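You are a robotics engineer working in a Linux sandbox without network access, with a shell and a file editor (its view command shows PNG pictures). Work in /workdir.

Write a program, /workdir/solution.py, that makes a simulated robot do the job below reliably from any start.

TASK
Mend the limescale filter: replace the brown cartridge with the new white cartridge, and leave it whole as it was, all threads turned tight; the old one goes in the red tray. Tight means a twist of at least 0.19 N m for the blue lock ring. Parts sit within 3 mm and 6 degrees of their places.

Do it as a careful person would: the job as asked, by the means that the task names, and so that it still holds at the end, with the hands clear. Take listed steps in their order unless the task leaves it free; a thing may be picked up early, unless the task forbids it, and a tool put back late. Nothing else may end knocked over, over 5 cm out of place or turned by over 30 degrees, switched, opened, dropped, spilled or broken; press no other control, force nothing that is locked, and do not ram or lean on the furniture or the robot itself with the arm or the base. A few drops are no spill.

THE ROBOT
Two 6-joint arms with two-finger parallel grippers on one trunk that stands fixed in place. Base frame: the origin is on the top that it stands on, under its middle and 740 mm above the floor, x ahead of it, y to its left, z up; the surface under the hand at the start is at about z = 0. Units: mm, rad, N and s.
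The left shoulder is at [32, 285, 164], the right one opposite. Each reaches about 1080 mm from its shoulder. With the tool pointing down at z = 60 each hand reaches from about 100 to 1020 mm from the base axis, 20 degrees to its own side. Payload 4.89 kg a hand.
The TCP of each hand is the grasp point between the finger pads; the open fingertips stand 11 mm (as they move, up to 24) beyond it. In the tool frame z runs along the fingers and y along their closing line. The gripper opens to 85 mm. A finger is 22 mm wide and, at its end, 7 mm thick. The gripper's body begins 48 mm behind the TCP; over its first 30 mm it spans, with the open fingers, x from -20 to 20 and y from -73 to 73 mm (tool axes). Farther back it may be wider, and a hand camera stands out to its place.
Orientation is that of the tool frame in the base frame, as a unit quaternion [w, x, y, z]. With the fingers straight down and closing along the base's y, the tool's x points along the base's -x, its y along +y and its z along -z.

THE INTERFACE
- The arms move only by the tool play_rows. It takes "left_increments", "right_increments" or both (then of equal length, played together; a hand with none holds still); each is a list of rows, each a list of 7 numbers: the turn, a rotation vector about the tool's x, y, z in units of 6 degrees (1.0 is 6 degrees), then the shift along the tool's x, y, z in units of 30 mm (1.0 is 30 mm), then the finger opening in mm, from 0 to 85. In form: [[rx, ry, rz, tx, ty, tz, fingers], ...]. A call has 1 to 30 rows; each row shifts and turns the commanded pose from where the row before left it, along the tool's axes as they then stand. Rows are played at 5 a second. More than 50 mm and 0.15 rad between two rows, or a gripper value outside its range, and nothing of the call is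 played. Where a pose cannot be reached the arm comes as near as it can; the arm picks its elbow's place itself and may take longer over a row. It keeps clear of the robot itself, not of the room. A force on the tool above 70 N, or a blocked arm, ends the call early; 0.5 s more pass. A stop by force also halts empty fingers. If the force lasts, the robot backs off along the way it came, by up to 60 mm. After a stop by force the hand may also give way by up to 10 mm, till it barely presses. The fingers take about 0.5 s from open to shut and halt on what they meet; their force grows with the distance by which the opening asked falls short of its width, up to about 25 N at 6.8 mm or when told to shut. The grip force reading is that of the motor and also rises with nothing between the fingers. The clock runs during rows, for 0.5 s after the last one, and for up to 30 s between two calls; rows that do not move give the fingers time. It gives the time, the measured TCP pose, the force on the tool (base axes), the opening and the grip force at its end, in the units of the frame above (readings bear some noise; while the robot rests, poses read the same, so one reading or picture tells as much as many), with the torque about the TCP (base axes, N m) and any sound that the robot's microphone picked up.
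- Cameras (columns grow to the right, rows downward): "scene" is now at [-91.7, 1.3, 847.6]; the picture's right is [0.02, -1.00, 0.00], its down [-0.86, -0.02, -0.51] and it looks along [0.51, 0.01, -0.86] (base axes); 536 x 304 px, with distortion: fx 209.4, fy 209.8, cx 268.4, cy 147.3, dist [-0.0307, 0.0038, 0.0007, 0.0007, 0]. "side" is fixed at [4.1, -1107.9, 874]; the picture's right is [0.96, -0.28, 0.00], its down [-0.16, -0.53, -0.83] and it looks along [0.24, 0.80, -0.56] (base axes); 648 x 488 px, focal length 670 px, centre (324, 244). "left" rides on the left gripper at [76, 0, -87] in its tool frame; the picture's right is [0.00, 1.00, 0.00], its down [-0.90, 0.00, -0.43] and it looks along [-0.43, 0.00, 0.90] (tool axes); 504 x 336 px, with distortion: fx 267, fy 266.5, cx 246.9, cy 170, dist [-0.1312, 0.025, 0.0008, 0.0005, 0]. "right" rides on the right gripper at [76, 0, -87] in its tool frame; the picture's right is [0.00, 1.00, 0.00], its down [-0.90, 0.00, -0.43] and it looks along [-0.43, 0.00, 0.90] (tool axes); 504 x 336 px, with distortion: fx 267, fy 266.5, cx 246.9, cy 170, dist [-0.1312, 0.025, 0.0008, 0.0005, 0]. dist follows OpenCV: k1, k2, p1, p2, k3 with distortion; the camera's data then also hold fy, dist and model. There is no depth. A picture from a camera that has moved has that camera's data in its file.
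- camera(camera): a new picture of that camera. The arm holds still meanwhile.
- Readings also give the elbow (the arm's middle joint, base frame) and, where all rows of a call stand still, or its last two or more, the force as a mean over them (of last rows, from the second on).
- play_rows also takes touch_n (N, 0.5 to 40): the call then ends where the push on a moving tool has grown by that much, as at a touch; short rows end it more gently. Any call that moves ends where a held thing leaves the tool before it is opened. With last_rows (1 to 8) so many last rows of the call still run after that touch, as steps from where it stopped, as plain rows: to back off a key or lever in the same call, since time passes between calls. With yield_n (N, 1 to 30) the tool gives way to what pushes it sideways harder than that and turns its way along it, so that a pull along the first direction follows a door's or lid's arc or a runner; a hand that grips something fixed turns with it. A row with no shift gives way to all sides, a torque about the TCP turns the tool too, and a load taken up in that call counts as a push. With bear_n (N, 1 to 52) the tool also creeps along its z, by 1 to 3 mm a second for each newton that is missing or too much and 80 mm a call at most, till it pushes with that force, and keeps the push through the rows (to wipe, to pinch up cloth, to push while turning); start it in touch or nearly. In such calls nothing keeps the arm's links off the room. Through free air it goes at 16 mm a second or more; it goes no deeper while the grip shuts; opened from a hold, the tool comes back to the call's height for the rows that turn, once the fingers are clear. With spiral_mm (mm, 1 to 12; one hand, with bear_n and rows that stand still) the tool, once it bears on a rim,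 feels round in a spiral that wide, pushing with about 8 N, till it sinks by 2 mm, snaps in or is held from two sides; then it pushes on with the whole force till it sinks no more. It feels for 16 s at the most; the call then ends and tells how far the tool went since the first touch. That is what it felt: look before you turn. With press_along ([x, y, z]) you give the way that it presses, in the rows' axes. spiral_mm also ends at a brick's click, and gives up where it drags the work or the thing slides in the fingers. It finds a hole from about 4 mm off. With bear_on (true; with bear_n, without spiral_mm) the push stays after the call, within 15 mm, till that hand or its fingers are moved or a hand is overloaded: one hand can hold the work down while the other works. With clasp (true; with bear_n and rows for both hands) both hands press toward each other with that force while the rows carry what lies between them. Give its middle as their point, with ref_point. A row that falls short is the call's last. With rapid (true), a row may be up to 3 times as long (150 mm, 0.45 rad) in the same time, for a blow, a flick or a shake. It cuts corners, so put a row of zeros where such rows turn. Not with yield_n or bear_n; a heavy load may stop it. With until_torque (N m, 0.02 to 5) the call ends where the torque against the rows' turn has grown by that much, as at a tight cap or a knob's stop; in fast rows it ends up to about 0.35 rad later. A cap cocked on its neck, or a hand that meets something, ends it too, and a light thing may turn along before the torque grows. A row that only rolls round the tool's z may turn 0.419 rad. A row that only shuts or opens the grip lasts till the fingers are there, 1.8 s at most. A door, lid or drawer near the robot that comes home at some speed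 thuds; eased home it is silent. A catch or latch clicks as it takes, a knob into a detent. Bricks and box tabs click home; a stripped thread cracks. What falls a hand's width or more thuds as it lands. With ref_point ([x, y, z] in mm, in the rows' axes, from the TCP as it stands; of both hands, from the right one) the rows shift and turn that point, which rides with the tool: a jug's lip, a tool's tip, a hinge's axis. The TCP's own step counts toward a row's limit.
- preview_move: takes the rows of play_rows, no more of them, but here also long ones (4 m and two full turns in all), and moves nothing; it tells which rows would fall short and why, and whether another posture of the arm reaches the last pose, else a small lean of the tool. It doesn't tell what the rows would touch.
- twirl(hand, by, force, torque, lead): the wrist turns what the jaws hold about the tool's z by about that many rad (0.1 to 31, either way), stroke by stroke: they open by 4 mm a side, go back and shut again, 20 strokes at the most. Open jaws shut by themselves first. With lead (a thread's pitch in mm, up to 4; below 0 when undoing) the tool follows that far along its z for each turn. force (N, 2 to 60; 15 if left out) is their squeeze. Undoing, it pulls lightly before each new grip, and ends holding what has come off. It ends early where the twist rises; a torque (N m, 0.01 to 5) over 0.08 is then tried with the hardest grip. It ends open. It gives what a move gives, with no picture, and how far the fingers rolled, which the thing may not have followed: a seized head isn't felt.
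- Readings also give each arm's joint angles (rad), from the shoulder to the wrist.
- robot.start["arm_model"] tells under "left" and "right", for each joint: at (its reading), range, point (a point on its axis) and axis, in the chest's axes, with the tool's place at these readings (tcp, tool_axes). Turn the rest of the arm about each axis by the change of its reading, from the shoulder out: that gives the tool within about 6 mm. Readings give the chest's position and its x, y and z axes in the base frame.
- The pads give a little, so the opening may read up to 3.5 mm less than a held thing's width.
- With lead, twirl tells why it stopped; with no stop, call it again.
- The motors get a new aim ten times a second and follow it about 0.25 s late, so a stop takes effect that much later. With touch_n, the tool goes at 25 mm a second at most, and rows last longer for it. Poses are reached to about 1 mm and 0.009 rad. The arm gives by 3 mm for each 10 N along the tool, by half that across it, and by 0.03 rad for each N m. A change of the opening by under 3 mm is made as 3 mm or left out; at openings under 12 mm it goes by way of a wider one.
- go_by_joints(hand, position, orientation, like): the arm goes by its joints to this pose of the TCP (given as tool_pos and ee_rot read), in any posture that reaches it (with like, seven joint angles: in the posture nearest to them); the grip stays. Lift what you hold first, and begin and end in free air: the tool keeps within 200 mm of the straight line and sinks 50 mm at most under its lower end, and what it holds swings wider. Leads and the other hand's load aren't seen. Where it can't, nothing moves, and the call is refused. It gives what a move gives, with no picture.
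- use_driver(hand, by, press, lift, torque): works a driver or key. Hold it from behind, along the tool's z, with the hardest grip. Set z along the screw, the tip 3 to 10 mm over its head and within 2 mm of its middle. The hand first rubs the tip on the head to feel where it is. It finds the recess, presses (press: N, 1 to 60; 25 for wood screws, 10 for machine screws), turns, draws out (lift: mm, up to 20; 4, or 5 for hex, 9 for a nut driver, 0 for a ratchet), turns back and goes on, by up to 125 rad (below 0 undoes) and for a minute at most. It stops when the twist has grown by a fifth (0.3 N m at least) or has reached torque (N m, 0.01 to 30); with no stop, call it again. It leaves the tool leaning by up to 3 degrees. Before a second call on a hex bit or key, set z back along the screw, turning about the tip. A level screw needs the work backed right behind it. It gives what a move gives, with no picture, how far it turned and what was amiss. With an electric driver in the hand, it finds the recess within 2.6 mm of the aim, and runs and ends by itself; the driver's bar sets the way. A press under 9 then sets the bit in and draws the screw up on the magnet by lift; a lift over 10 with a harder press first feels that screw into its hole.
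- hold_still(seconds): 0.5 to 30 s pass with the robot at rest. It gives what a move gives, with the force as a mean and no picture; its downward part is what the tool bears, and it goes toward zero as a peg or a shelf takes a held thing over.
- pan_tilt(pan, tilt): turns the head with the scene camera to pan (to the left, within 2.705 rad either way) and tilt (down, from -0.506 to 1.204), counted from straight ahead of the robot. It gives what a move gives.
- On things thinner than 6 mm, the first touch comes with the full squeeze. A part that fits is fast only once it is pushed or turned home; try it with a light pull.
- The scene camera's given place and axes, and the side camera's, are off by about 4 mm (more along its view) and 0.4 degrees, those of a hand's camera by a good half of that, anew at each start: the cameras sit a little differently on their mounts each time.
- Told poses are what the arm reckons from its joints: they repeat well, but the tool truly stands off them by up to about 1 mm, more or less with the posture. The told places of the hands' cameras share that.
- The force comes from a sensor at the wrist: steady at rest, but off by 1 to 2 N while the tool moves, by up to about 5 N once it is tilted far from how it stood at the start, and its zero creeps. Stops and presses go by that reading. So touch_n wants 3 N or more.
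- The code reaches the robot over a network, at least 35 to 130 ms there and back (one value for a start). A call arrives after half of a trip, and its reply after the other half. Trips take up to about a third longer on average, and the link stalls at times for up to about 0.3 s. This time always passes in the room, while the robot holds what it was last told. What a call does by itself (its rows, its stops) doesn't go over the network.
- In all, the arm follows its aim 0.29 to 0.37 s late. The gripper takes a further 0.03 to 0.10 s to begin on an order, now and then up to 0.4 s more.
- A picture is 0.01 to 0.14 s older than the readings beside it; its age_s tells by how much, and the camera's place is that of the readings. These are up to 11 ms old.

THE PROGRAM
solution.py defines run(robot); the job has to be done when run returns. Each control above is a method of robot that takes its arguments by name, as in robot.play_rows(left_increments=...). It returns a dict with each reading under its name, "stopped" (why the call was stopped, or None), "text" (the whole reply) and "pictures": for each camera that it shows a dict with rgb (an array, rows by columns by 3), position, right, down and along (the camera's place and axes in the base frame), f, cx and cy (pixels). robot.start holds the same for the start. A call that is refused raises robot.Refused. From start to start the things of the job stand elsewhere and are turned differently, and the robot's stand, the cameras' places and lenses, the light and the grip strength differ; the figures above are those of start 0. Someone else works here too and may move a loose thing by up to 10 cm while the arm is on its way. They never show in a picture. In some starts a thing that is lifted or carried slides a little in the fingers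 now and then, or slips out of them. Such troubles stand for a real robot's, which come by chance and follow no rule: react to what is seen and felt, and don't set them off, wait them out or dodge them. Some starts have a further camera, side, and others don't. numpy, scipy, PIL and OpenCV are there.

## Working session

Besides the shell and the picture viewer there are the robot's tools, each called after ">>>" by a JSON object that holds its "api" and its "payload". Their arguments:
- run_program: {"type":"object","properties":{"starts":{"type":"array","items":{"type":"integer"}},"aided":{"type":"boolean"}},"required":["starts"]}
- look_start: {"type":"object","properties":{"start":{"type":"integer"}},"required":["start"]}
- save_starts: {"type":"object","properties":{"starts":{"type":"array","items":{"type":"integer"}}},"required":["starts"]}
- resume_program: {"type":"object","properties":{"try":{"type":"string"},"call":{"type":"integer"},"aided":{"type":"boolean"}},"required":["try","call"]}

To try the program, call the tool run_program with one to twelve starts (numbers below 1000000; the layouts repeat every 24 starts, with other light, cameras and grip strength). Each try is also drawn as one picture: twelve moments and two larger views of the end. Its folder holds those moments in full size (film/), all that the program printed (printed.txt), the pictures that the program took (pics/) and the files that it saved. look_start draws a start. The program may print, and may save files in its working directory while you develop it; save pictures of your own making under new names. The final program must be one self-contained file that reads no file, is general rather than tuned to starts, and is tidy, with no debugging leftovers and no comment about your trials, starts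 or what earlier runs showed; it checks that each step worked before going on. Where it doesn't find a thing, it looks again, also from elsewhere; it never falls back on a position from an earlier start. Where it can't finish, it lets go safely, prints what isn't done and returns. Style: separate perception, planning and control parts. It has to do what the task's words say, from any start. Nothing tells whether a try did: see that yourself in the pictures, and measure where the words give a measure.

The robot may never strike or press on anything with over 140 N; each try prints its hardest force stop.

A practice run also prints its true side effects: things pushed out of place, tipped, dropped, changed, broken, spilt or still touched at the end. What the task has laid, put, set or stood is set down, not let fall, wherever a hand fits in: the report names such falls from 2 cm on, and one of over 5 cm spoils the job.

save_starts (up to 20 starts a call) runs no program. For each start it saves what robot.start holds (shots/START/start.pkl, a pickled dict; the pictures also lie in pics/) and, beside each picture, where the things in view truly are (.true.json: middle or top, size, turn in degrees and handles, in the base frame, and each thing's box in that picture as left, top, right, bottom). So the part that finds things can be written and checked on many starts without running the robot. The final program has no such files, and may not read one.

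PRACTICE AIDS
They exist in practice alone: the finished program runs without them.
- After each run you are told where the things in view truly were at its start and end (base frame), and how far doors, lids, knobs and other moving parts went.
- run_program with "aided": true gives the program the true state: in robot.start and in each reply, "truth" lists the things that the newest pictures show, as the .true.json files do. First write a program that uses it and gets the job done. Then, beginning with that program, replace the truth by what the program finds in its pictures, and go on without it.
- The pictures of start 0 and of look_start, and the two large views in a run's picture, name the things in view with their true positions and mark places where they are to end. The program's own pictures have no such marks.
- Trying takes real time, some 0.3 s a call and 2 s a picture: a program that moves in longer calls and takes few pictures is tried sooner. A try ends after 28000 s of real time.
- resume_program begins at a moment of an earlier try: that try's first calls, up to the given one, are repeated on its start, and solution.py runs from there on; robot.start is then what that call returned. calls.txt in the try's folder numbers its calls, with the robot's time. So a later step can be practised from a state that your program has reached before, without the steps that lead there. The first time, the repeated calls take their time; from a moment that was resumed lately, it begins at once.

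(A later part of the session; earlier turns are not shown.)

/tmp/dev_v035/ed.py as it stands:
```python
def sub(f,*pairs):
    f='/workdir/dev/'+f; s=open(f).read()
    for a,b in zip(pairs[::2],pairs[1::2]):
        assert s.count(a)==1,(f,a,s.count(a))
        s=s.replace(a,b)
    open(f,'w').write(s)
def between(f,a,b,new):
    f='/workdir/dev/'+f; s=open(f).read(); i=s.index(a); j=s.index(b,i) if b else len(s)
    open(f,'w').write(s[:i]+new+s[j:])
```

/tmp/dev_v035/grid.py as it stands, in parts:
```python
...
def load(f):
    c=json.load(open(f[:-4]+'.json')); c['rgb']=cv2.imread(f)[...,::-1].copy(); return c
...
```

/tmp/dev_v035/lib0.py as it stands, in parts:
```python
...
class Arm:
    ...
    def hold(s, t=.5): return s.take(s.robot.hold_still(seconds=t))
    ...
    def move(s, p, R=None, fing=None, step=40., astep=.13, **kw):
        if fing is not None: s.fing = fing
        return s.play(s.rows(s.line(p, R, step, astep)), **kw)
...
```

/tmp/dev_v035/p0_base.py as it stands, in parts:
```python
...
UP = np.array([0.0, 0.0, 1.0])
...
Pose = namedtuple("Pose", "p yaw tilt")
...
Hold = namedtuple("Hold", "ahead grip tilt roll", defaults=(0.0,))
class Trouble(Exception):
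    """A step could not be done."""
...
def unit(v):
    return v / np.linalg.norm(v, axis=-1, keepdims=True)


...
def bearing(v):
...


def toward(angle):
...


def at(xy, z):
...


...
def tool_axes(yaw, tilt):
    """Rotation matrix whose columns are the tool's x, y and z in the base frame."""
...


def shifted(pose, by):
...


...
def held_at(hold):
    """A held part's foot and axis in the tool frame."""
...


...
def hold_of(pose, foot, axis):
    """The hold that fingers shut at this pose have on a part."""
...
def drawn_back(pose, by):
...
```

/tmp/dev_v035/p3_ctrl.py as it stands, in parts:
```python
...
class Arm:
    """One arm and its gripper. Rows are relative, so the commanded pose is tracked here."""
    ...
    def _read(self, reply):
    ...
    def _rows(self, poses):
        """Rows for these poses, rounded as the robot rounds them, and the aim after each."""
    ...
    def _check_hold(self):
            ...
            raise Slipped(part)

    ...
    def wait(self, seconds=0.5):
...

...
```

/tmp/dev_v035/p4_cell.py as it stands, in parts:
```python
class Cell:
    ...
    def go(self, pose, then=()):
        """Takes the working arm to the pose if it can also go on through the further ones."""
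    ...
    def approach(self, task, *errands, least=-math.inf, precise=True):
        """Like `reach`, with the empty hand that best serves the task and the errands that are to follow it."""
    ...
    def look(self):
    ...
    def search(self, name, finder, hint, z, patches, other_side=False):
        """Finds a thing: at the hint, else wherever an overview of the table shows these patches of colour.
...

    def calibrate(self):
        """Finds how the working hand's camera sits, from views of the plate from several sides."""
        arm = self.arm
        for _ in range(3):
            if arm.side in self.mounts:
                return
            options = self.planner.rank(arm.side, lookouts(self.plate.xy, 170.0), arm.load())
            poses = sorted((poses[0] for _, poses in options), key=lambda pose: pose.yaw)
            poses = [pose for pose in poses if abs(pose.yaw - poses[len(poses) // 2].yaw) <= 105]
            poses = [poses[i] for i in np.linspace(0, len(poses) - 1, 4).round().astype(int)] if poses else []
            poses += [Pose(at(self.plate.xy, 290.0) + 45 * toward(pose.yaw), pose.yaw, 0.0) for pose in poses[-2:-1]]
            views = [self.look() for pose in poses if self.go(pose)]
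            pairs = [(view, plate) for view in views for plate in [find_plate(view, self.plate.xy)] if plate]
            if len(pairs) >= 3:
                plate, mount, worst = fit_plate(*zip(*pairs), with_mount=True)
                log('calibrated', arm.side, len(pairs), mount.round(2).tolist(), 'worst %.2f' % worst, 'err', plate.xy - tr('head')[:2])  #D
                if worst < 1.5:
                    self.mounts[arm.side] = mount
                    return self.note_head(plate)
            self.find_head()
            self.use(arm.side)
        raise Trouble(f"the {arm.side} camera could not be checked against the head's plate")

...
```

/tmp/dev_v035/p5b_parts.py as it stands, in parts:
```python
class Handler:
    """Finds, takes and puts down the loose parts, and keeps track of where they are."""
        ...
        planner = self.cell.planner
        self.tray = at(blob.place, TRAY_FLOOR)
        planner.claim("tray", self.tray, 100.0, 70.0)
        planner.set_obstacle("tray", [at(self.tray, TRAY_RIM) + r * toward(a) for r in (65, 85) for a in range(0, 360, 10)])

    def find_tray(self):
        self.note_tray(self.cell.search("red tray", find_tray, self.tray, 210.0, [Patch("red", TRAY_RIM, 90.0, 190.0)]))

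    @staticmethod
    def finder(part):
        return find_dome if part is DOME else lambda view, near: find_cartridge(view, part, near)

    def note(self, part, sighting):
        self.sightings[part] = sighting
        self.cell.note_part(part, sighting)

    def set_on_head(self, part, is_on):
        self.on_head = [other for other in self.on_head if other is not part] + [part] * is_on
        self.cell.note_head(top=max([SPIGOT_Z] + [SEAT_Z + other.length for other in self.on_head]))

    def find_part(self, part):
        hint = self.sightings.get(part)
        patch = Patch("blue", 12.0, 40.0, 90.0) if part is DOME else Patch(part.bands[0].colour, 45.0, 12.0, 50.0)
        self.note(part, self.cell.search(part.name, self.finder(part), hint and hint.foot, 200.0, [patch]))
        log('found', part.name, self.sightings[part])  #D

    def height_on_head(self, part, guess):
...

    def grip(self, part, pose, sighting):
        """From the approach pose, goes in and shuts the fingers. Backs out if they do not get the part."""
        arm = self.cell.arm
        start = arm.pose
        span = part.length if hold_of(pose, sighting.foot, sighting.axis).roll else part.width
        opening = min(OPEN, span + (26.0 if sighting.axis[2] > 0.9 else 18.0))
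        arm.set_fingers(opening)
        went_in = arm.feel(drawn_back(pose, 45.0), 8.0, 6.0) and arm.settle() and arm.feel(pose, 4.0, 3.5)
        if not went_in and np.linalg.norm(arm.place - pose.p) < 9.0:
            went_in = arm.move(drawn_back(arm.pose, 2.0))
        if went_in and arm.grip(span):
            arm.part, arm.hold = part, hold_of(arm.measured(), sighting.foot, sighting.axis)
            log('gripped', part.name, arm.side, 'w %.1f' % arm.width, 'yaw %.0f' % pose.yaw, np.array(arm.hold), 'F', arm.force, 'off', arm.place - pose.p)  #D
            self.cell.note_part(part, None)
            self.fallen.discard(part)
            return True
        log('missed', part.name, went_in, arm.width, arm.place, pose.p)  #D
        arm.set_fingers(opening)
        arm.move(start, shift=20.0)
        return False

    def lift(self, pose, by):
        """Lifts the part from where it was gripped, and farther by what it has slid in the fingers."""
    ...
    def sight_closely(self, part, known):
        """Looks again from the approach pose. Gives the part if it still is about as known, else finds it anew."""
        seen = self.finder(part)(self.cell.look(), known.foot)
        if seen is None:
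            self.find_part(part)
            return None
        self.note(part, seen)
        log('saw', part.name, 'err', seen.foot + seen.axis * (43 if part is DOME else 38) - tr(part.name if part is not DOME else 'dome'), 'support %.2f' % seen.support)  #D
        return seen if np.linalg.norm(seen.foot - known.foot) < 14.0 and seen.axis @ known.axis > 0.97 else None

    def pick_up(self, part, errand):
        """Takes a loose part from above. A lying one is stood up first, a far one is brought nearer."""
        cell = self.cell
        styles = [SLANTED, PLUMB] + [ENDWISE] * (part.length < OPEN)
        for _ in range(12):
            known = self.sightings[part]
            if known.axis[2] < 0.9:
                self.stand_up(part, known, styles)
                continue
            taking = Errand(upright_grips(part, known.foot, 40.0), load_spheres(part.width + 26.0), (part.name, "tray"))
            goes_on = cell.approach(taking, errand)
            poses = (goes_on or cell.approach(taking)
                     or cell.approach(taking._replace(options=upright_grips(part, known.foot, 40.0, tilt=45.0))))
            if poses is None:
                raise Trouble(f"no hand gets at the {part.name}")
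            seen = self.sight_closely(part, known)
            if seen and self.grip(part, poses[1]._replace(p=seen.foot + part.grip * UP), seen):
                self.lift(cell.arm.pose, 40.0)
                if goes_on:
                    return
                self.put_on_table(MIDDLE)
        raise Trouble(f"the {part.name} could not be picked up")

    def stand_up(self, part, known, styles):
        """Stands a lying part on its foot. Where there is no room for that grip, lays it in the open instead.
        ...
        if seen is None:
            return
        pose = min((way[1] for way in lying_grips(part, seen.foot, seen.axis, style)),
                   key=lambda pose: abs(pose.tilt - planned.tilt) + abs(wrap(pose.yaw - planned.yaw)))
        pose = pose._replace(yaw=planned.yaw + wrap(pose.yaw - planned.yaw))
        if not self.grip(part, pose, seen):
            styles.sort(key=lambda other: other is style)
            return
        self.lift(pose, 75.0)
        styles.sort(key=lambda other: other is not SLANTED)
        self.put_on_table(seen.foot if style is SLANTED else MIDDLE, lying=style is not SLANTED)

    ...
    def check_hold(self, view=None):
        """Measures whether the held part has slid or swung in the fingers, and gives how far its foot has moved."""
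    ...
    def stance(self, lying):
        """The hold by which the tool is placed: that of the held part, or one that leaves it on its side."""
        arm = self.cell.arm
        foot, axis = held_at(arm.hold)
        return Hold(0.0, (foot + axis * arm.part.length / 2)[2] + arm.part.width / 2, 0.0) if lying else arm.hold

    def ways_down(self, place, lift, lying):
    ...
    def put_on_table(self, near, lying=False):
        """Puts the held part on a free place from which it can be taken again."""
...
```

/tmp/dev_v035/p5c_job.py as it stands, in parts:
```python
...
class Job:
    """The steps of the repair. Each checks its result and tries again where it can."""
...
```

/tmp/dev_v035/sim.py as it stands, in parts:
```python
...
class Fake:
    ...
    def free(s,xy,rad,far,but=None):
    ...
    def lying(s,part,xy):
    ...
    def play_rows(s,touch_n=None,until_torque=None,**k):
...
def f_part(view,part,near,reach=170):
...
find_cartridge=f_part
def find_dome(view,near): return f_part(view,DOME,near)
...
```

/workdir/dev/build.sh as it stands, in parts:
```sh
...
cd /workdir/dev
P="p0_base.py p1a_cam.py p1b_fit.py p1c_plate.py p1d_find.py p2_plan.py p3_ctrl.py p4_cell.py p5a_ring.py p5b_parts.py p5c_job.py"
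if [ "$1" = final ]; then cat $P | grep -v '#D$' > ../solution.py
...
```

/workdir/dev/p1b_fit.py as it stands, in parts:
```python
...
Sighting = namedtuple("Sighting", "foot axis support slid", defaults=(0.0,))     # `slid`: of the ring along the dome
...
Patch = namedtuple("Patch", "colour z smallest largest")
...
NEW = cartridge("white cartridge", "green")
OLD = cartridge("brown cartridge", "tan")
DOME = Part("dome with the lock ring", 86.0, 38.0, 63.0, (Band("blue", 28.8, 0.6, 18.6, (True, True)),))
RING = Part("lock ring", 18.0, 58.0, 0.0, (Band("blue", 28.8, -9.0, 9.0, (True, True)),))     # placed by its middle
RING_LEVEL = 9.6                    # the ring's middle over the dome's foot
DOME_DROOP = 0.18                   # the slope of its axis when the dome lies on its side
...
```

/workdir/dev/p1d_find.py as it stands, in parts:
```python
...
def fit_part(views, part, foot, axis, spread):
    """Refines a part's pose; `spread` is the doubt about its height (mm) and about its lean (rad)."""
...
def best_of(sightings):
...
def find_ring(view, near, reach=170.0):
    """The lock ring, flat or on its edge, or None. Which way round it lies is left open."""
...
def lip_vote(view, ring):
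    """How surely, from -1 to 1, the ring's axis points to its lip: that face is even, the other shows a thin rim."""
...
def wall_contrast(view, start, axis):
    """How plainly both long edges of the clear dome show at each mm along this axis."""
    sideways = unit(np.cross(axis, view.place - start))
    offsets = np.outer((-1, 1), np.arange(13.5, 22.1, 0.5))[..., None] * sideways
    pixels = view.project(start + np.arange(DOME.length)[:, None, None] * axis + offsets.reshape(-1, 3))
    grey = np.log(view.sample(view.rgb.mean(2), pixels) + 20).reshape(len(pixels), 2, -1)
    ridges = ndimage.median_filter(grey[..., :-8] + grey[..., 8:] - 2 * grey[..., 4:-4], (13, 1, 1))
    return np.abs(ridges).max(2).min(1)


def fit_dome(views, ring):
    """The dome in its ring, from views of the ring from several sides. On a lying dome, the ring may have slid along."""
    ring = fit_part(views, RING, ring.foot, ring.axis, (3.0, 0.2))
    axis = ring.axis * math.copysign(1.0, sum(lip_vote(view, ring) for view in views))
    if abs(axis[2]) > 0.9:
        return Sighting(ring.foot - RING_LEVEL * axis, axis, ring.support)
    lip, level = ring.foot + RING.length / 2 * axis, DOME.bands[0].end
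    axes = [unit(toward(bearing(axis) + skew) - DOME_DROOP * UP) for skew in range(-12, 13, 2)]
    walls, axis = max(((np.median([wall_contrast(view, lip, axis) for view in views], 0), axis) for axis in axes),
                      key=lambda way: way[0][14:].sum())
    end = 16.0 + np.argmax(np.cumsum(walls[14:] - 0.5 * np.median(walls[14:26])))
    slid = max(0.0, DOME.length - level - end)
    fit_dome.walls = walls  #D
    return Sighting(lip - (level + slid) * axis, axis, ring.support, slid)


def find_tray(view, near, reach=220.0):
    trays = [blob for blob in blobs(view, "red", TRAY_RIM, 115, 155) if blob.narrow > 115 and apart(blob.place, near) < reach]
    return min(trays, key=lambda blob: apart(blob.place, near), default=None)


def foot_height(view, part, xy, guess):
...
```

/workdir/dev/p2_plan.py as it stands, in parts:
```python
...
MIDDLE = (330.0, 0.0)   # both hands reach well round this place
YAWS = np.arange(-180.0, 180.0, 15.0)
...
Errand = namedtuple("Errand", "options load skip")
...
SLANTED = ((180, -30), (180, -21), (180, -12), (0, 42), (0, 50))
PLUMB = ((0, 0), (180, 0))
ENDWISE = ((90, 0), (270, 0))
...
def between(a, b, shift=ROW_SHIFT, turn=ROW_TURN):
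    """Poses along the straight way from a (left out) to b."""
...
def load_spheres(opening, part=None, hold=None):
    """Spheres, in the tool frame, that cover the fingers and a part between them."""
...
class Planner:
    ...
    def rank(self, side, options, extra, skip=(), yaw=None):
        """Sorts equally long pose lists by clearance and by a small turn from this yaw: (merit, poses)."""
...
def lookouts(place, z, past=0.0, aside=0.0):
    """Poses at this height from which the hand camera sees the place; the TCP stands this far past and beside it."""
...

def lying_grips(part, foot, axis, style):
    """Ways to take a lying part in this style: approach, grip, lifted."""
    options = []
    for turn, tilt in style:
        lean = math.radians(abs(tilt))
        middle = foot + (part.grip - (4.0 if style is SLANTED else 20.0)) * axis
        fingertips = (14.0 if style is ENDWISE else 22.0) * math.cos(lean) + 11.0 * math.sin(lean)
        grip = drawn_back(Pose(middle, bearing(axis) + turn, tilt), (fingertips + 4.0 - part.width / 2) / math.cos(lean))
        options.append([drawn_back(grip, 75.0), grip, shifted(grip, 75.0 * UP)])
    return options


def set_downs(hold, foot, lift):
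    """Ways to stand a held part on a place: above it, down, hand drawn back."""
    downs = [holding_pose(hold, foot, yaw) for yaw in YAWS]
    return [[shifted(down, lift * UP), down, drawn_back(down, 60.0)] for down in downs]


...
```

```bash
cd /workdir/dev; python3 - <<'E'
exec(open('ed.py').read())
between('p1d_find.py','def fit_dome','def find_tray','''def fit_dome(views, ring):
    """The dome in its ring, from views of the ring from several sides. On a lying dome, the ring may have slid along."""
    ring = fit_part(views, RING, ring.foot, ring.axis, (3.0, 0.2))
    to_lip = ring.axis * sum(lip_vote(view, ring) for view in views)
    if abs(ring.axis[2]) > 0.9:
        axis = math.copysign(1.0, to_lip[2]) * UP
        return Sighting(ring.foot - RING_LEVEL * axis, axis, ring.support)
    ways = []
    for sense, skew in itertools.product((1, -1), range(-12, 13, 2)):
        lip = ring.foot + sense * RING.length / 2 * ring.axis
        axis = unit(toward(bearing(sense * ring.axis) + skew) - DOME_DROOP * UP)
        walls = np.median([wall_contrast(view, lip + 14.0 * axis, axis) for view in views], 0)
        ways.append((walls.sum() * math.exp(to_lip @ axis), lip, axis, walls))
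    _, lip, axis, walls = max(ways, key=lambda way: way[0])
    most = DOME.length - DOME.bands[0].end
    juts = min(most, 16.0 + np.argmax(np.cumsum(walls - 0.5 * np.median(walls[:12]))))
    fit_dome.walls = walls  #D
    return Sighting(lip - (DOME.length - juts) * axis, axis, ring.support, most - juts)


''')
sub('p1d_find.py','np.arange(DOME.length)[:, None, None] * axis + offsets','np.arange(54.0)[:, None, None] * axis + offsets')
between('p2_plan.py','def lying_grips','def set_downs','''def lying_grips(part, seen, style):
    """Ways to take a lying part in this style, clear of its ring if it has one: approach, grip, lifted."""
    level = np.clip(41.0 + seen.slid, part.grip - (4.0 if style is SLANTED else 20.0), part.length - 6.0)
    options = []
    for turn, tilt in style:
        lean = math.radians(abs(tilt))
        fingertips = (14.0 if style is ENDWISE else 22.0) * math.cos(lean) + 11.0 * math.sin(lean)
        grip = drawn_back(Pose(seen.foot + level * seen.axis, bearing(seen.axis) + turn, tilt),
                          (fingertips + 4.0 - part.width / 2) / math.cos(lean))
        options.append([drawn_back(grip, 75.0), grip, shifted(grip, 75.0 * UP)])
    return options


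def upturned_grips(xy):
    """Ways to take the dome by its ring when both are upside down: approach, grip, lifted till the dome hangs free."""
    grips = [Pose(at(xy, 22.0) + 9.0 * toward(yaw), yaw, 60.0) for yaw in YAWS]
    return [[drawn_back(grip, 75.0), grip, shifted(grip, 110.0 * UP)] for grip in grips]


''')
E
grep -n "41.0 + seen" p2_plan.py; grep -n "lying_grips\|find_dome\|find_lying_dome\|finder(\|find_standing_dome\|Sighting" sim.py p4_cell.py p5*.py | cut -c1-170; wc -l sim.py
```

```text
340:    level = np.clip(41.0 + seen.slid, part.grip - (4.0 if style is SLANTED else 20.0), part.length - 6.0)
sim.py:136:    return Sighting(f,a,.8) if apart(f,near)<reach and sees(view,[f,f+a*part.length]) else None
sim.py:138:def find_dome(view,near): return f_part(view,DOME,near)
sim.py:139:def find_standing_dome(view,near,reach=170,z=0): return f_part(view,DOME,near)
p4_cell.py:117:        `finder(view, near)` gives None or the thing, as a tuple that begins with its place.
p4_cell.py:125:                found, looks = finder(self.look(), near), looks + 1
p5a_ring.py:51:        seen = find_standing_dome(view, self.xy, z=SEAT_Z + self.z - RING_Z)
p5b_parts.py:25:    def finder(part):
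p5b_parts.py:26:        return find_dome if part is DOME else lambda view, near: find_cartridge(view, part, near)
p5b_parts.py:39:        self.note(part, self.cell.search(part.name, self.finder(part), hint and hint.foot, 200.0, [patch]))
p5b_parts.py:56:        self.sightings[part] = Sighting(at(near, 0), UP, 0.0)
p5b_parts.py:139:            if self.grip(part, pose, Sighting(foot, UP, 1.0)):
p5b_parts.py:151:        seen = self.finder(part)(self.cell.look(), known.foot)
p5b_parts.py:194:            taking = Errand(lying_grips(part, known.foot, known.axis, style), load_spheres(opening), skip)
p5b_parts.py:204:        pose = min((way[1] for way in lying_grips(part, seen.foot, seen.axis, style)),
p5b_parts.py:240:            grips = lying_grips(arm.part, pose.p + foot, axis, SLANTED)
p5b_parts.py:264:        self.note(part, Sighting(arm.place + arm.axes @ foot, arm.axes @ axis, 0.0))
p5b_parts.py:318:        seen = self.finder(part)(self.cell.view, self.sightings[part].foot)
179 sim.py
```

```bash
cd /workdir/dev; cat sim.py
```

```text
"""Kinematic stand-in for the robot: exercises planning and job logic on random layouts."""
import sys,pickle,glob,json,time,traceback
P="p0_base p1a_cam p1b_fit p1c_plate p1d_find p2_plan p3_ctrl p4_cell p5a_ring p5b_parts p5c_job".split()
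src=''.join(open('/workdir/dev/%s.py'%f).read() for f in P)
src='\n'.join(l for l in src.split('\n') if not l.endswith('#D'))
open('/tmp/simsrc.py','w').write(src); exec(compile(src,'/tmp/simsrc.py','exec'))
np.set_printoptions(precision=0,suppress=True,linewidth=200)
M=np.array([[0,1,0],[-.902,0,-.431],[-.431,0,.902]])
import os; FAR=os.environ.get('FAR')
TOPS={}
for f in sorted(glob.glob('/workdir/runs/*/survey.pkl')):
    TOPS[int(f.split('start')[1].split('/')[0])%24]=pickle.load(open(f,'rb'))[-1]
def truth(k):
    T={}
    for f in glob.glob('/workdir/shots/%d/pics/*.true.json'%k):
        j=json.load(open(f))
        for t in (j if isinstance(j,list) else j.get('things',[])): T[t['name']]=t
    return T
class Fake:
    class Refused(Exception): pass
    def __init__(s,seed,p_slip,p_move,verbose):
        s.r=r=np.random.default_rng(seed); s.verbose=verbose; s.k=k=r.choice([k for k in TOPS if k!=14]); T=truth(k)
        s.start=pickle.load(open('/workdir/shots/%d/start.pkl'%k,'rb')); tops=TOPS[k]
        for n,rad in (('limescale filter head',90),('white cartridge',55)):
            tops=tops[np.linalg.norm(tops[:,:2]-T[n]['centre'][:2],axis=1)>rad]
        s.tops=tops[~((tops[:,2]<60)&(tops[:,1]<-60)&(tops[:,0]<470)&(tops[:,1]>-400))]
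        s.solid=cKDTree(s.tops[:,:2]); s.parts={}; s.head=s.tray=None
        s.head=s.spot((110,460),(-130,110),80); s.yaw=r.uniform(-180,180)
        s.tray=s.spot((200,400),(-320,-130),85,far=165)
        xy=s.spot((100,400),(100,320),25,far=115)
        s.parts={OLD:(at(s.head,SEAT_Z),UP),DOME:(at(s.head,SEAT_Z),UP),NEW:s.lying(NEW,xy) if r.random()<.4 else (at(xy,8),UP)}
        s.ring=0.; s.arm={}; s.t=0; s.calls=0; s.p_slip,s.p_move=p_slip,p_move; s.events=[]; s.moves=1; s.slips=2
        for side in SIDES:
            w,x,y,z=s.start[side+'_ee_rot']
            s.arm[side]=dict(p=np.array(s.start[side+'_tool_pos'],float),A=Rotation.from_quat([x,y,z,w]).as_matrix(),w=85.,held=None)
        L=T['limescale filter leaflet']; c=np.array(L['centre'])*(1,1,0); u,v=toward(L['yaw']),toward(L['yaw']+90); s.leaf_gap=(999,)
        s.leaf=cKDTree([c+a*u+(v0+(62-v0)*h/265)*v+h*UP for a in np.arange(-210,211,7) for h in np.linspace(0,265,40) for v0 in (-95,96)])
        s.links={side:Linkage(s.start,side) for side in SIDES}
        s.desc='L%d head %s %.0f tray %s new %s %s'%(k,s.head,s.yaw,s.tray,xy,'up' if s.parts[NEW][1][2]>.9 else 'lying %.0f'%bearing(s.parts[NEW][1]))
    def free(s,xy,rad,far,but=None):
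        others=[(s.head,far-0)]*(s.head is not None and but!='head')+[(s.tray,rad+80)]*(s.tray is not None and but!='tray')+[(f+a*p.length/2,rad+45) for p,(f,a) in s.parts.items() if p is not but and not (but=='head' and apart(f,s.head)<1)]
        return s.solid.query(xy[:2])[0]>rad+10 and all(apart(xy,o)>d for o,d in others) and apart(xy,(0,0))>rad+55 and min(apart(xy,(60,420)),apart(xy,(60,-420)))>rad+110 and 60<xy[0]<720
    def spot(s,xs,ys,rad,far=0):
        for _ in range(2000):
            xy=np.array([s.r.uniform(*xs),s.r.uniform(*ys)])
            if s.free(xy,rad,far): return xy
        raise RuntimeError('no layout')
    def near(s,xy,lo,hi,rad,far,but):
        for i in range(3000):
            q=np.array(xy[:2])+toward(s.r.uniform(0,360))[:2]*s.r.uniform(lo,hi+i//10)
            if s.free(q,rad,far,but): return q
    def lying(s,part,xy):
        a=toward(s.r.uniform(-180,180))
        if part is DOME: a=unit(a-DOME_DROOP*UP); return at(xy,28.8)-unit(a*(1,1,0))*33-9.6*a,a
        return at(xy,14)-a*38,a
    def say(s,*a):
        s.events.append(' '.join(map(str,a)))
        if s.verbose: print('      *',s.calls,*a)
    def reply(s,stopped=None,text=''):
        d=dict(stopped=stopped,text=text,time=s.t); s.calls+=1
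        if s.calls>3000: raise RuntimeError('endless')
        for side,a in s.arm.items():
            x,y,z,w=Rotation.from_matrix(a['A']).as_quat(); tq=.45*(a['held']=='ring' and s.ring<=0 and s.closing)
            d.update({side+'_ee_rot':[w,x,y,z],side+'_tool_pos':a['p'].copy(),side+'_force':[0,0,0],side+'_wrist_torque':[0,0,tq],side+'_opening':a['w']})
        return d
    closing=False
    def support(s,foot): return SEAT_Z if apart(foot,s.head)<3 else TRAY_FLOOR if apart(foot,s.tray)<50 else 0.
    def lowest(s,part,f,a):
        r=part.width/2*math.sqrt(max(0,1-a[2]**2)); return min(f[2],(f+a*part.length)[2])-r
    def play_rows(s,touch_n=None,until_torque=None,**k):
        side='left' if 'left_increments' in k else 'right'; a=s.arm[side]; rows=k[side+'_increments']
        if s.moves and len(rows)>5 and s.calls>100 and s.r.random()<s.p_move: s.disturb()
        slip_at=s.r.integers(len(rows)) if s.slips and len(rows)>2 and not touch_n and s.r.random()<s.p_slip else -1
        for i,row in enumerate(rows):
            s.t+=.2; p0,A0=a['p'],a['A']
            assert np.linalg.norm(row[3:6])*30<50.1 and np.linalg.norm(row[:3])*6<8.6,row
            a['p']=p0+A0@(np.array(row[3:6])*30); a['A']=A0@Rotation.from_rotvec(np.radians(np.array(row[:3])*6)).as_matrix()
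            h=a['held']
            q=Pose(a['p'],bearing(a['A'][:,1])-90,math.degrees(math.atan2(a['A'][2,0],-a['A'][2,2]))); sp=np.concatenate(s.links[side].spheres([q],load_spheres(a['w']))[:3],1)[0]
            g=s.leaf.query(sp[:,:3])[0]-sp[:,3]
            if g.min()<s.leaf_gap[0]: s.leaf_gap=(round(g.min()),s.calls,side,int(g.argmin()),q.p,round(q.yaw),round(q.tilt))
            if h=='ring':
                d=wrap(bearing(a['A'][:,1])-bearing(A0[:,1])); s.ring=min(1080,max(0,s.ring+d)); s.closing|=d<-1
            elif h:
                part,f,ax=h; f,ax=a['p']+a['A']@f,a['A']@ax; s.parts[part]=(f,ax); low=s.lowest(part,f,ax)-s.support(f)
                if touch_n and low<0 and a['p'][2]<p0[2]:
                    a['p']=a['p']-low*UP; s.parts[part]=(f-low*UP,ax); return s.reply('touch')
                if i==slip_at and low>5:
                    s.slips-=1; q=s.near(f,*((150,330) if FAR and s.r.random()<.7 else (0,60)),30,100,part); s.parts[part]=s.lying(part,q) if s.r.random()<.7 else (at(q,0),UP)
                    a['held']=None; a['w']=row[6]; s.say('slip',part.name[:5],q,'lying %.0f'%bearing(s.parts[part][1]) if s.parts[part][1][2]<.9 else 'up'); return s.reply('left the tool')
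            if h and row[6]>a['w']:
                if h!='ring':
                    part=h[0]; f,ax=s.parts[part]
                    if ax[2]>.95: s.parts[part]=(at(f,s.support(f)),UP)
                    else:
                        m=f+ax*part.length/2; b=unit(ax*(1,1,0))
                        if part is DOME: b=unit(b-DOME_DROOP*UP); s.parts[part]=(at(f+9.6*ax,28.8)-9.6*b,b)
                        else: s.parts[part]=(at(m,14)-38*b,b)
                a['held']=None
            if not a['held']:
                if row[6]<a['w']:
                    if abs(row[6]-49)<.1 and apart(a['p'],s.head)<12: a['held']='ring'; a['w']=57.; continue
                    for part in (DOME,NEW,OLD):
                        f,ax=s.parts[part]; end=abs(ax@a['A'][:,1])>.7; w=part.length if end else part.width
                        d=a['p']-f; al=d@ax
                        if abs(row[6]-(w-9))<.1 and 0<al<part.length and np.linalg.norm(d-al*ax)<25:
                            a['held']=(part,a['A'].T@(f-a['p']),a['A'].T@ax); a['w']=w-1; break
                if not a['held']: a['w']=row[6]
        s.t+=.5
        return s.reply()
    def disturb(s):
        held=[a['held'] for a in s.arm.values() if a['held']]
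        if any(a['p'][2]<130 for a in s.arm.values()): return
        names=['tray','head']+[p for p in s.parts if apart(s.parts[p][0],s.head)>1 and apart(s.parts[p][0],s.tray)>60 and not any(h[0] is p for h in held if h!='ring')]
        n=names[s.r.integers(len(names))]; s.moves-=1
        if n in('tray','head'):
            old=getattr(s,n); q=s.near(old,40,100,80,165,n)
            if q is None: return
            for p,(f,a) in s.parts.items():
                if apart(f,old)<50 and f[2]<45: s.parts[p]=(f+at(q-old,0),a)
            setattr(s,n,q)
        else:
            f,a=s.parts[n]; q=s.near(f,40,100,30,115,n); s.parts[n]=(at(q,f[2] if a[2]<.9 else 0),a)
        s.say('moved',getattr(n,'name',n)[:5],q)
    def preview_move(s,**k): return dict(text='')
    def hold_still(s,seconds): s.t+=seconds; return s.reply()
    def pan_tilt(s,**k): return s.reply()
    def camera(s,camera):
        s.calls+=1; a=s.arm.get(camera) or s.arm['left']; ax=M@a['A'].T
        pic=dict(rgb=np.zeros((336,504,3),np.uint8),f=267,cx=247,cy=170,position=a['p']+a['A']@(76,0,-87),right=ax[0],down=ax[1],along=ax[2])
        return dict(pictures={camera:pic})
def sees(view,pts): return view.shows(pts).all() and view.place[2]<620
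def f_part(view,part,near,reach=170):
    f,a=R.parts[part]
    if any(x['held'] and x['held'][0] is part for x in R.arm.values()): return None
    return Sighting(f,a,.8) if apart(f,near)<reach and sees(view,[f,f+a*part.length]) else None
find_cartridge=f_part
def find_dome(view,near): return f_part(view,DOME,near)
def find_standing_dome(view,near,reach=170,z=0): return f_part(view,DOME,near)
def find_plate(view,near,half=190):
    return Plate(R.head.copy(),R.yaw,np.arange(4),None) if apart(near,R.head)<half and view.shows(on_plate(R.head,R.yaw,PLATE_HOLES,5)).sum()>=3 else None
def fit_plate(views,plates,with_mount=False): return plates[0],np.zeros(6),.3
def find_tray(view,near,reach=220): return Blob(at(R.tray,30),130,130) if apart(near,R.tray)<reach and sees(view,[at(R.tray,30)+65*toward(a) for a in range(0,360,90)]) else None
def foot_height(view,part,xy,guess):
    f,a=R.parts[part]; return (f[2]+(R.ring/180 if part is DOME else 0),.8) if apart(f,xy)<3 and a[2]>.9 else (0,0)
def find_in_hand(view,part,place,axes,hold): return hold
def stereo_points(*a): return np.zeros((0,3))
def height_map(points):
    extra=[(*R.tray+65*toward(a)[:2],30) for a in range(0,360,15)]+[(*(f+a*l)[:2],(f+a*l)[2]+10) for p,(f,a) in R.parts.items() for l in (0,p.length)]
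    tops=np.vstack([R.tops,extra]); return np.vstack([tops,whole_panels(tops,14.)])
def likely_places(views,tops,patches):
    colour,z=patches[0][:2]
    if views[0] is not R.seen[0]: R.seen=(views[0],dict(brass=R.head.copy(),red=R.tray.copy(),**{p.bands[0].colour:f for p,(f,a) in R.parts.items()}))
    return [at(R.seen[1][colour],z)]
def bare_share(view,xy,radius):
    if not view.shows([at(xy,0)+radius*toward(a) for a in range(0,360,90)]).all(): return None
    return float(R.solid.query(xy[:2])[0]>radius)
if __name__=='__main__':
    lo,hi,ps,pm=int(sys.argv[1]),int(sys.argv[2]),float(sys.argv[3]),float(sys.argv[4]); verbose=len(sys.argv)>5
    import builtins; bad=0
    if verbose:
        for cls,names in ((Handler,'pick_up stand_up put_on_table put_on_head put_in_tray draw_out recover find_part set_down'),(Cell,'use survey')):
            for n in names.split():
                def w(f,n):
                    def g(self,*a,**k):
                        builtins.print(R.calls,n,[getattr(x,'name',x if isinstance(x,(str,np.ndarray)) else '') for x in a],k); return f(self,*a,**k)
                    return g
                setattr(cls,n,w(getattr(cls,n),n))
    for seed in range(lo,hi):
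        try: R=Fake(seed,ps,pm,verbose)
        except RuntimeError: continue
        R.seen=(None,); out=[]; print=lambda *a:out.append(' '.join(map(str,a))); t=time.time()
        try: run(R)
        except Exception: out.append(traceback.format_exc()[-700:])
        print=builtins.print
        ok=out[-1:]==['Done.'] and apart(R.parts[NEW][0],R.head)<1 and apart(R.parts[DOME][0],R.head)<1 and apart(R.parts[OLD][0],R.tray)<50 and R.ring<1
        bad+=not ok
        print(seed,'ok ' if ok else 'BAD','%d calls %.0fs cpu %.0fs'%(R.calls,R.t,time.time()-t),'L%d leaf'%R.k,*R.leaf_gap,*([] if ok and not verbose else [R.desc,R.events,out]),flush=True)
    print('bad',bad)
```

```bash
cd /workdir/dev; python3 - <<'E'
exec(open('ed.py').read())
sub('p2_plan.py','''    level = np.clip(41.0 + seen.slid, part.grip - (4.0 if style is SLANTED else 20.0), part.length - 6.0)
''','''    clear_of_ring = seen.slid + part.bands[0].end + 21.0
    level = np.clip(clear_of_ring, part.grip - (4.0 if style is SLANTED else 20.0), part.length - 6.0)
''')
sub('p4_cell.py','''    def calibrate(self):
''','''    def poses_round(self, place, past=0.0):
        """Lookouts from which the working hand sees this place from four sides."""
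        options = self.planner.rank(self.arm.side, lookouts(place, 170.0, past), self.arm.load())
        poses = sorted((poses[0] for _, poses in options), key=lambda pose: pose.yaw)
        poses = [pose for pose in poses if abs(pose.yaw - poses[len(poses) // 2].yaw) <= 105]
        return [poses[i] for i in np.linspace(0, len(poses) - 1, 4).round().astype(int)] if poses else []

    def calibrate(self):
''','''            options = self.planner.rank(arm.side, lookouts(self.plate.xy, 170.0), arm.load())
            poses = sorted((poses[0] for _, poses in options), key=lambda pose: pose.yaw)
            poses = [pose for pose in poses if abs(pose.yaw - poses[len(poses) // 2].yaw) <= 105]
            poses = [poses[i] for i in np.linspace(0, len(poses) - 1, 4).round().astype(int)] if poses else []
''','''            poses = self.poses_round(self.plate.xy)
''')
sub('p5b_parts.py','''    @staticmethod
    def finder(part):
        return find_dome if part is DOME else lambda view, near: find_cartridge(view, part, near)
''','''    @staticmethod
    def finder(part):
        return find_standing_dome if part is DOME else lambda view, near: find_cartridge(view, part, near)
''','''        hint = self.sightings.get(part)
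        patch = Patch("blue", 12.0, 40.0, 90.0) if part is DOME else Patch(part.bands[0].colour, 45.0, 12.0, 50.0)
        self.note(part, self.cell.search(part.name, self.finder(part), hint and hint.foot, 200.0, [patch]))
        log('found', part.name, self.sightings[part])  #D
''','''        hint = self.sightings[part].foot if part in self.sightings else None
        if part is DOME:
            self.note(part, self.examine_dome(hint))
        else:
            patch = Patch(part.bands[0].colour, 45.0, 12.0, 50.0)
            self.note(part, self.cell.search(part.name, self.finder(part), hint, 200.0, [patch]))
        s = self.sightings[part]; log('found', part.name, s.foot, s.axis * 10, 'sup %.2f slid %.0f' % s[2:], 'err', s.foot + s.axis * part.length / 2 - tr(part.name if part is not DOME else 'dome'))  #D

    def examine_dome(self, hint):
        """Finds the ring, and tells from several sides how the clear dome sits in it."""
        cell = self.cell
        ring = cell.search(RING.name, find_ring, hint, 200.0, [Patch("blue", 12.0, 40.0, 90.0)])
        pairs = [(cell.view, ring)]
        cell.calibrate()
        views = [cell.look() for pose in cell.poses_round(ring.foot, past=-55.0) if cell.go(pose)]
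        pairs = [(view, seen) for view in views for seen in [find_ring(view, ring.foot, 30.0)] if seen] or pairs
        log('   ring views', len(views), ['%.2f' % seen.support for _, seen in pairs], ['%.1f' % lip_vote(view, ring) for view, _ in pairs])  #D
        return fit_dome([view for view, _ in pairs], best_of(seen for _, seen in pairs))
''','''        span = part.length if hold_of(pose, sighting.foot, sighting.axis).roll else part.width
''','''        span = span or (part.length if hold_of(pose, sighting.foot, sighting.axis).roll else part.width)
''','def grip(self, part, pose, sighting):','def grip(self, part, pose, sighting, span=None):',
'''            if known.axis[2] < 0.9:
                self.stand_up(part, known, styles)
                continue
''','''            if known.axis[2] < 0.9:
                if known.axis[2] < -0.9:
                    self.tip_dome(known)
                else:
                    self.stand_up(part, known, styles)
                if part is DOME:
                    self.find_part(part)
                continue
''','''            if seen and self.grip(part, poses[1]._replace(p=seen.foot + part.grip * UP), seen):
                self.lift(cell.arm.pose, 40.0)
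                if goes_on:
                    return
                self.put_on_table(MIDDLE)
        raise Trouble(f"the {part.name} could not be picked up")
''','''            if seen is None:
                continue
            if not self.grip(part, poses[1]._replace(p=seen.foot + part.grip * UP), seen):
                self.find_part(part)
                continue
            self.lift(cell.arm.pose, 40.0)
            if goes_on:
                return
            self.put_on_table(MIDDLE)
        raise Trouble(f"the {part.name} could not be picked up")

    def tip_dome(self, known):
        """Lays a dome that is upside down on its side. It is taken by its ring, which would drop off otherwise."""
        cell = self.cell
        poses = cell.approach(Errand(upturned_grips(known.foot), load_spheres(RING.width + 18.0), (DOME.name, "low clutter")))
        if poses is None:
            raise Trouble(f"no hand gets at the upturned {DOME.name}")
        if self.grip(DOME, poses[1], known, RING.width):
            cell.arm.move(poses[2], shift=8.0)
            self.put_on_table(MIDDLE, lying=True)
''','lying_grips(part, known.foot, known.axis, style)','lying_grips(part, known, style)',
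'''        seen = self.sight_closely(part, known)
        if seen is None:
            return
''','''        seen = known if part is DOME else self.sight_closely(part, known)       # a lying dome takes several views
        if seen is None:
            return
''','lying_grips(part, seen.foot, seen.axis, style)','lying_grips(part, seen, style)',
'''        self.lift(pose, 75.0)
''','''        cell.arm.move(shifted(pose, 75.0 * UP), shift=15.0)
        if not seen.slid:
            self.check_hold()
''','''        foot, axis = held_at(arm.hold)
        return Hold(0.0, (foot + axis * arm.part.length / 2)[2] + arm.part.width / 2, 0.0) if lying else arm.hold
''','''        if not lying:
            return arm.hold
        tilt = 0.0 if arm.hold.roll else arm.hold.tilt - math.copysign(90.0, arm.hold.tilt)
        return Hold(0.0, arm.part.bands[0].radius - (tool_axes(0.0, tilt) @ held_at(arm.hold)[0])[2], tilt)
''','lying_grips(arm.part, pose.p + foot, axis, SLANTED)','lying_grips(arm.part, Sighting(pose.p + foot, axis, 0.0), SLANTED)')
sub('sim.py','''def find_dome(view,near): return f_part(view,DOME,near)
def find_standing_dome(view,near,reach=170,z=0): return f_part(view,DOME,near)
''','''def find_ring(view,near,reach=170):
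    s=f_part(view,DOME,near,reach+12); return s and s._replace(foot=s.foot+9.6*s.axis)
def fit_dome(views,ring): return Sighting(*R.parts[DOME],.8,R.slid*(abs(ring.axis[2])<.9))
def find_standing_dome(view,near,reach=170,z=0): return f_part(view,DOME,near) if R.parts[DOME][1][2]>.9 else None
''',"    closing=False\n","    closing=False; slid=0.\n","s.parts[part]=s.lying(part,q) if s.r.random()<.7 else (at(q,0),UP)\n","s.parts[part]=s.lying(part,q) if s.r.random()<.7 else (at(q,19.2),-UP) if part is DOME and s.r.random()<.6 else (at(q,0),UP); s.slid=s.r.uniform(0,36)\n",
"                        d=a['p']-f; al=d@ax\n","                        d=a['p']-f; al=d@ax\n                        if ax[2]<-.9: w,al=58,5\n")
E
cat > x6.py <<'E'

import random as _r
RNG = _r.Random(); INJ = dict(armed=False)
_follow = Arm.follow
def follow(self, poses, **options):
    if self.part is not None and INJ['armed'] and not options and len(poses) >= 3 and (RNG.random() < 0.65 or INJ['armed'] > 1):
        INJ['armed'] = False
        poses = poses[:30]; k = RNG.randrange(len(poses) // 3, len(poses))
        stretch = poses[:k + 3]; stretch += [stretch[-1]] * (k + 5 - len(stretch))
        rows, aims = self._rows(stretch[:30])
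        for row in rows[k:k + 3]: row[6] = self.part.width + 7
        log('INJECT ', self.part.name, 'row', k, 'of', len(poses), poses[k].p)
        self._read(self.robot.play_rows(**{self.side + '_increments': rows}))
        self.pose, self._aim = stretch[:30][-1], aims[-1]
        self.wait(); self._check_hold()
        return False
    if self.part is not None and INJ['armed'] and len(poses) >= 3: INJ['armed'] += 1
    return _follow(self, poses, **options)
Arm.follow = follow
LEFT = {DOME: 4, NEW: 0, OLD: 0}
def arming(f):
    def g(self):
        if LEFT[self.cell.arm.part] > 0:
            LEFT[self.cell.arm.part] -= 1; INJ['armed'] = 1
        try: return f(self)
        finally: INJ['armed'] = False
    return g
Handler.put_on_head = arming(Handler.put_on_head); Handler.put_in_tray = arming(Handler.put_in_tray)
_rec = Handler.recover
def recover(self, part):
    try: return _rec(self, part)
    finally:
        d, r = TRUTH[NAMES['dome']], TRUTH[NAMES['ring']]
        if part is DOME: log('OUTCOME dome', d['centre'], 'tilt', d.get('tilt'), 'ring', r['centre'], 'tilt', r.get('tilt'), 'sep %.1f' % np.linalg.norm(np.subtract(d['centre'], r['centre'])))
        else: log('OUTCOME', part.name, TRUTH[part.name]['centre'], TRUTH[part.name].get('tilt'))
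Handler.recover = recover
Job.close_up = lambda self: None
_print = print
def print(*a, **k):
    if k or not a[0].startswith('Note'): _print(*a, **k)
E
cat > dr.sh <<'E'
#!/bin/bash
for d in /workdir/runs/$1_start${2:-*}; do echo "## $(basename $d)"; [ -f $d/log.txt ] && awk '/INJECT/{f=1} f' $d/log.txt | grep -E "${P:-OUTCOME|TROUBLE|missed}" | sed 's/np.float64//g; s/dome with the lock ring/dome/; s/ cartridge//; s/\.0,/,/g; s/\.0\]/]/g; s/  */ /g' | cut -c1-${W:-130} | awk '/missed/{m++; if(m>2) next} /OUTCOME|gripped/{m=0} m>2&&!/TROUBLE/{next} 1'; done
E
chmod +x dr.sh; export OMP_NUM_THREADS=1; (timeout 500 python3 sim.py 0 50 0.25 0.002 | grep -v " ok " | cut -c1-420 > /tmp/s1 &  timeout 500 python3 sim.py 50 100 0.25 0.002 | grep -v " ok " | cut -c1-420 > /tmp/s2; wait); cat /tmp/s1 /tmp/s2
```

```text
8 BAD 316 calls 472s cpu 12s L15 leaf 64 73 left 11 [506. -64.  91.] -11 55 L15 head [456. -54.] 104 tray [ 374. -246.] new [155. 143.] up ['slip dome  [ 378. -126.] lying 78', 'slip white [318.  22.] up'] ['Note: the dome with the lock ring slipped out of the fingers; fetching it.', 'Note: the white cartridge slipped out of the fingers; fetching it.', 'While clearing up: there is no free place for the dome with the 
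10 BAD 283 calls 400s cpu 14s L17 leaf 50 222 left 0 [ 371. -210.   62.] -270 0 L17 head [405. -28.] 164 tray [ 371. -210.] new [389. 191.] up ['slip dome  [446.  64.] lying -164'] ['Note: the dome with the lock ring slipped out of the fingers; fetching it.', 'While clearing up: there is no free place for the dome with the lock ring.', 'Stopped: there is no free place for the dome with the lock ring. Not done: put th
13 BAD 295 calls 416s cpu 13s L21 leaf 41 259 left 0 [441. -35.  30.] 14 0 L21 head [409.  65.] -86 tray [ 310. -144.] new [232. 100.] up ['slip dome  [441. -35.] lying 14', 'slip white [488. 126.] up'] ['Note: the dome with the lock ring slipped out of the fingers; fetching it.', 'Note: the white cartridge slipped out of the fingers; fetching it.', 'While clearing up: there is no free place for the dome with the loc
14 BAD 332 calls 436s cpu 12s L3 leaf 55 75 left 2 [462.  17.  91.] -7 55 L3 head [411.  24.] 17 tray [ 352. -184.] new [324. 114.] up ['slip dome  [369. -68.] lying 95', 'slip brown [512.  41.] lying 104'] ['Note: the dome with the lock ring slipped out of the fingers; fetching it.', 'Note: the brown cartridge slipped out of the fingers; fetching it.', 'While clearing up: there is no free place for the dome with the
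15 BAD 289 calls 417s cpu 3s L23 leaf 26 0 right 14 [ 608. -137.  290.] 0 0 L23 head [405.   3.] 159 tray [ 204. -151.] new [217. 151.] up ['slip dome  [387. -96.] lying -74'] ['Note: the dome with the lock ring slipped out of the fingers; fetching it.', 'Stopped: no hand gets at the lying dome with the lock ring. Not done: put the dome back, tighten the lock ring, clear the hands.']
39 BAD 335 calls 454s cpu 3s L9 leaf 39 75 left 2 [350. -91.  91.] 7 55 L9 head [299. -97.] -70 tray [ 320. -263.] new [266. 168.] up ['slip dome  [228. -25.] lying 134', 'slip brown [ 375. -164.] lying -153'] ['Note: the dome with the lock ring slipped out of the fingers; fetching it.', 'Note: the brown cartridge slipped out of the fingers; fetching it.', 'Stopped: no hand gets at the lying brown cartridge. Not done
40 BAD 405 calls 547s cpu 8s L10 leaf 59 76 left 14 [369. -97.  59.] 60 55 L10 head [ 366. -103.] -141 tray [ 327. -312.] new [114. 170.] lying 99 ['slip dome  [ 358. -205.] lying -180', 'slip white [132. 140.] lying 12'] ['Note: the dome with the lock ring slipped out of the fingers; fetching it.', 'Note: the white cartridge slipped out of the fingers; fetching it.', 'Stopped: no hand gets at the upturned dome with 
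43 BAD 315 calls 469s cpu 5s L7 leaf 137 4 right 16 [ 594. -388.  400.] -21 0 L7 head [ 125. -125.] 122 tray [ 317. -277.] new [387. 296.] lying -80 ['slip dome  [ 123. -226.] lying -180'] ['Note: the dome with the lock ring slipped out of the fingers; fetching it.', 'Stopped: no hand gets at the upturned dome with the lock ring. Not done: put the dome back, tighten the lock ring, clear the hands.']
45 BAD 339 calls 464s cpu 4s L23 leaf 26 0 right 14 [ 608. -137.  290.] 0 0 L23 head [394.  -8.] 101 tray [ 282. -192.] new [288. 285.] up ['slip dome  [ 397. -110.] lying 13', 'slip white [305. 280.] up'] ['Note: the dome with the lock ring slipped out of the fingers; fetching it.', 'Note: the white cartridge slipped out of the fingers; fetching it.', 'Stopped: no hand gets at the lying dome with the lock ring. Not 
bad 9
61 BAD 315 calls 444s cpu 13s L22 leaf 51 283 left 5 [504.  38. 162.] -237 0 L22 head [380.  31.] 75 tray [ 216. -161.] new [381. 313.] up ['slip white [388. 135.] up', 'slip dome  [504.  38.] lying -57', 'moved head [364. -50.]'] ['Note: the white cartridge slipped out of the fingers; fetching it.', 'Note: the dome with the lock ring slipped out of the fingers; fetching it.', 'While clearing up: there is no free pla
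70 BAD 377 calls 505s cpu 16s L12 leaf 40 75 left 2 [408. -27.  91.] 30 55 L12 head [363. -53.] 167 tray [ 216. -135.] new [189. 157.] up ['slip dome  [411.  78.] lying -29', 'slip white [327.  43.] lying -8'] ['Note: the dome with the lock ring slipped out of the fingers; fetching it.', 'Note: the white cartridge slipped out of the fingers; fetching it.', 'While clearing up: there is no free place for the dome with 
78 BAD 264 calls 415s cpu 14s L15 leaf 92 75 left 12 [480. -19.  91.] -15 55 L15 head [430.  -6.] 121 tray [ 370. -273.] new [230. 306.] up ['slip dome  [549.  80.] lying -119'] ['Note: the dome with the lock ring slipped out of the fingers; fetching it.', 'While clearing up: there is no free place for the dome with the lock ring.', 'Stopped: there is no free place for the dome with the lock ring. Not done: put the d
82 BAD 334 calls 487s cpu 18s L15 leaf 54 75 left 12 [460. -85.  91.] -8 55 L15 head [409. -78.] 173 tray [ 390. -292.] new [224. 235.] lying 108 ['slip dome  [444.  30.] lying -57', 'slip white [274.  15.] lying 119'] ['Note: the dome with the lock ring slipped out of the fingers; fetching it.', 'Note: the white cartridge slipped out of the fingers; fetching it.', 'While clearing up: there is no free place for the d
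84 BAD 288 calls 423s cpu 14s L13 leaf 52 74 left 2 [476.  43.  91.] -8 55 L13 head [425.  50.] 138 tray [ 330. -266.] new [320. 168.] lying -48 ['slip dome  [322.  37.] lying -180', 'moved head [450. 135.]'] ['Note: the dome with the lock ring slipped out of the fingers; fetching it.', 'While clearing up: there is no free place for the dome with the lock ring.', 'Stopped: there is no free place for the dome with the
bad 5
```

```bash
cd /workdir/dev; export OMP_NUM_THREADS=1; python3 sim.py 10 11 0.25 0.002 v | tail -22 | cut -c1-200; cat > /tmp/a.py <<'E'
exec(open('/workdir/dev/t_rank0.py').read())
np.set_printoptions(precision=1)
ax=unit(toward(-164)-DOME_DROOP*UP); s=Sighting(at((446,64),30.5),ax,1,20)
for w in lying_grips(DOME,s,PLUMB):
    h=hold_of(w[1],s.foot,s.axis); tilt=h.tilt-math.copysign(90,h.tilt); print(np.array(h),tilt,tool_axes(0,tilt)@held_at(h)[0],tool_axes(0,tilt)@held_at(h)[1])
E
python3 /tmp/a.py
```

```text
208 use ['left'] {}
217 put_in_tray [] {}
219 set_down [array([ 371., -210.,    4.]), '', ''] {}
225 use ['left'] {}
228 pick_up ['white cartridge', ''] {}
228 use ['left'] {}
236 put_on_head [] {}
242 use ['left'] {}
245 pick_up ['dome with the lock ring', ''] {}
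245 stand_up ['dome with the lock ring', '', ''] {}
245 use ['left'] {}
251 put_on_table [''] {'lying': True}
251 set_down [array([250.,  14.,   0.]), ''] {'lying': True, 'slack': 4.5}
257 find_part ['dome with the lock ring'] {}
257 use ['left'] {}
260 use ['left'] {}
270 stand_up ['dome with the lock ring', '', ''] {}
270 use ['left'] {}
276 put_on_table [array([292.,  25.,  31.])] {'lying': False}
276 put_on_table [''] {}
10 BAD 283 calls 400s cpu 12s L17 leaf 50 222 left 0 [ 371. -210.   62.] -270 0 L17 head [405. -28.] 164 tray [ 371. -210.] new [389. 191.] up ['slip dome  [446.  64.] lying -164'] ['      * 186 slip 
bad 1
[  -6.9   58.4 -100.2    0. ] -10.203973721731685 [-58.4   0.   -6.9] [1. 0. 0.]
[  6.9  58.4 100.2   0. ] 10.203973721731685 [58.4 -0.  -6.9] [-1.  0.  0.]
```

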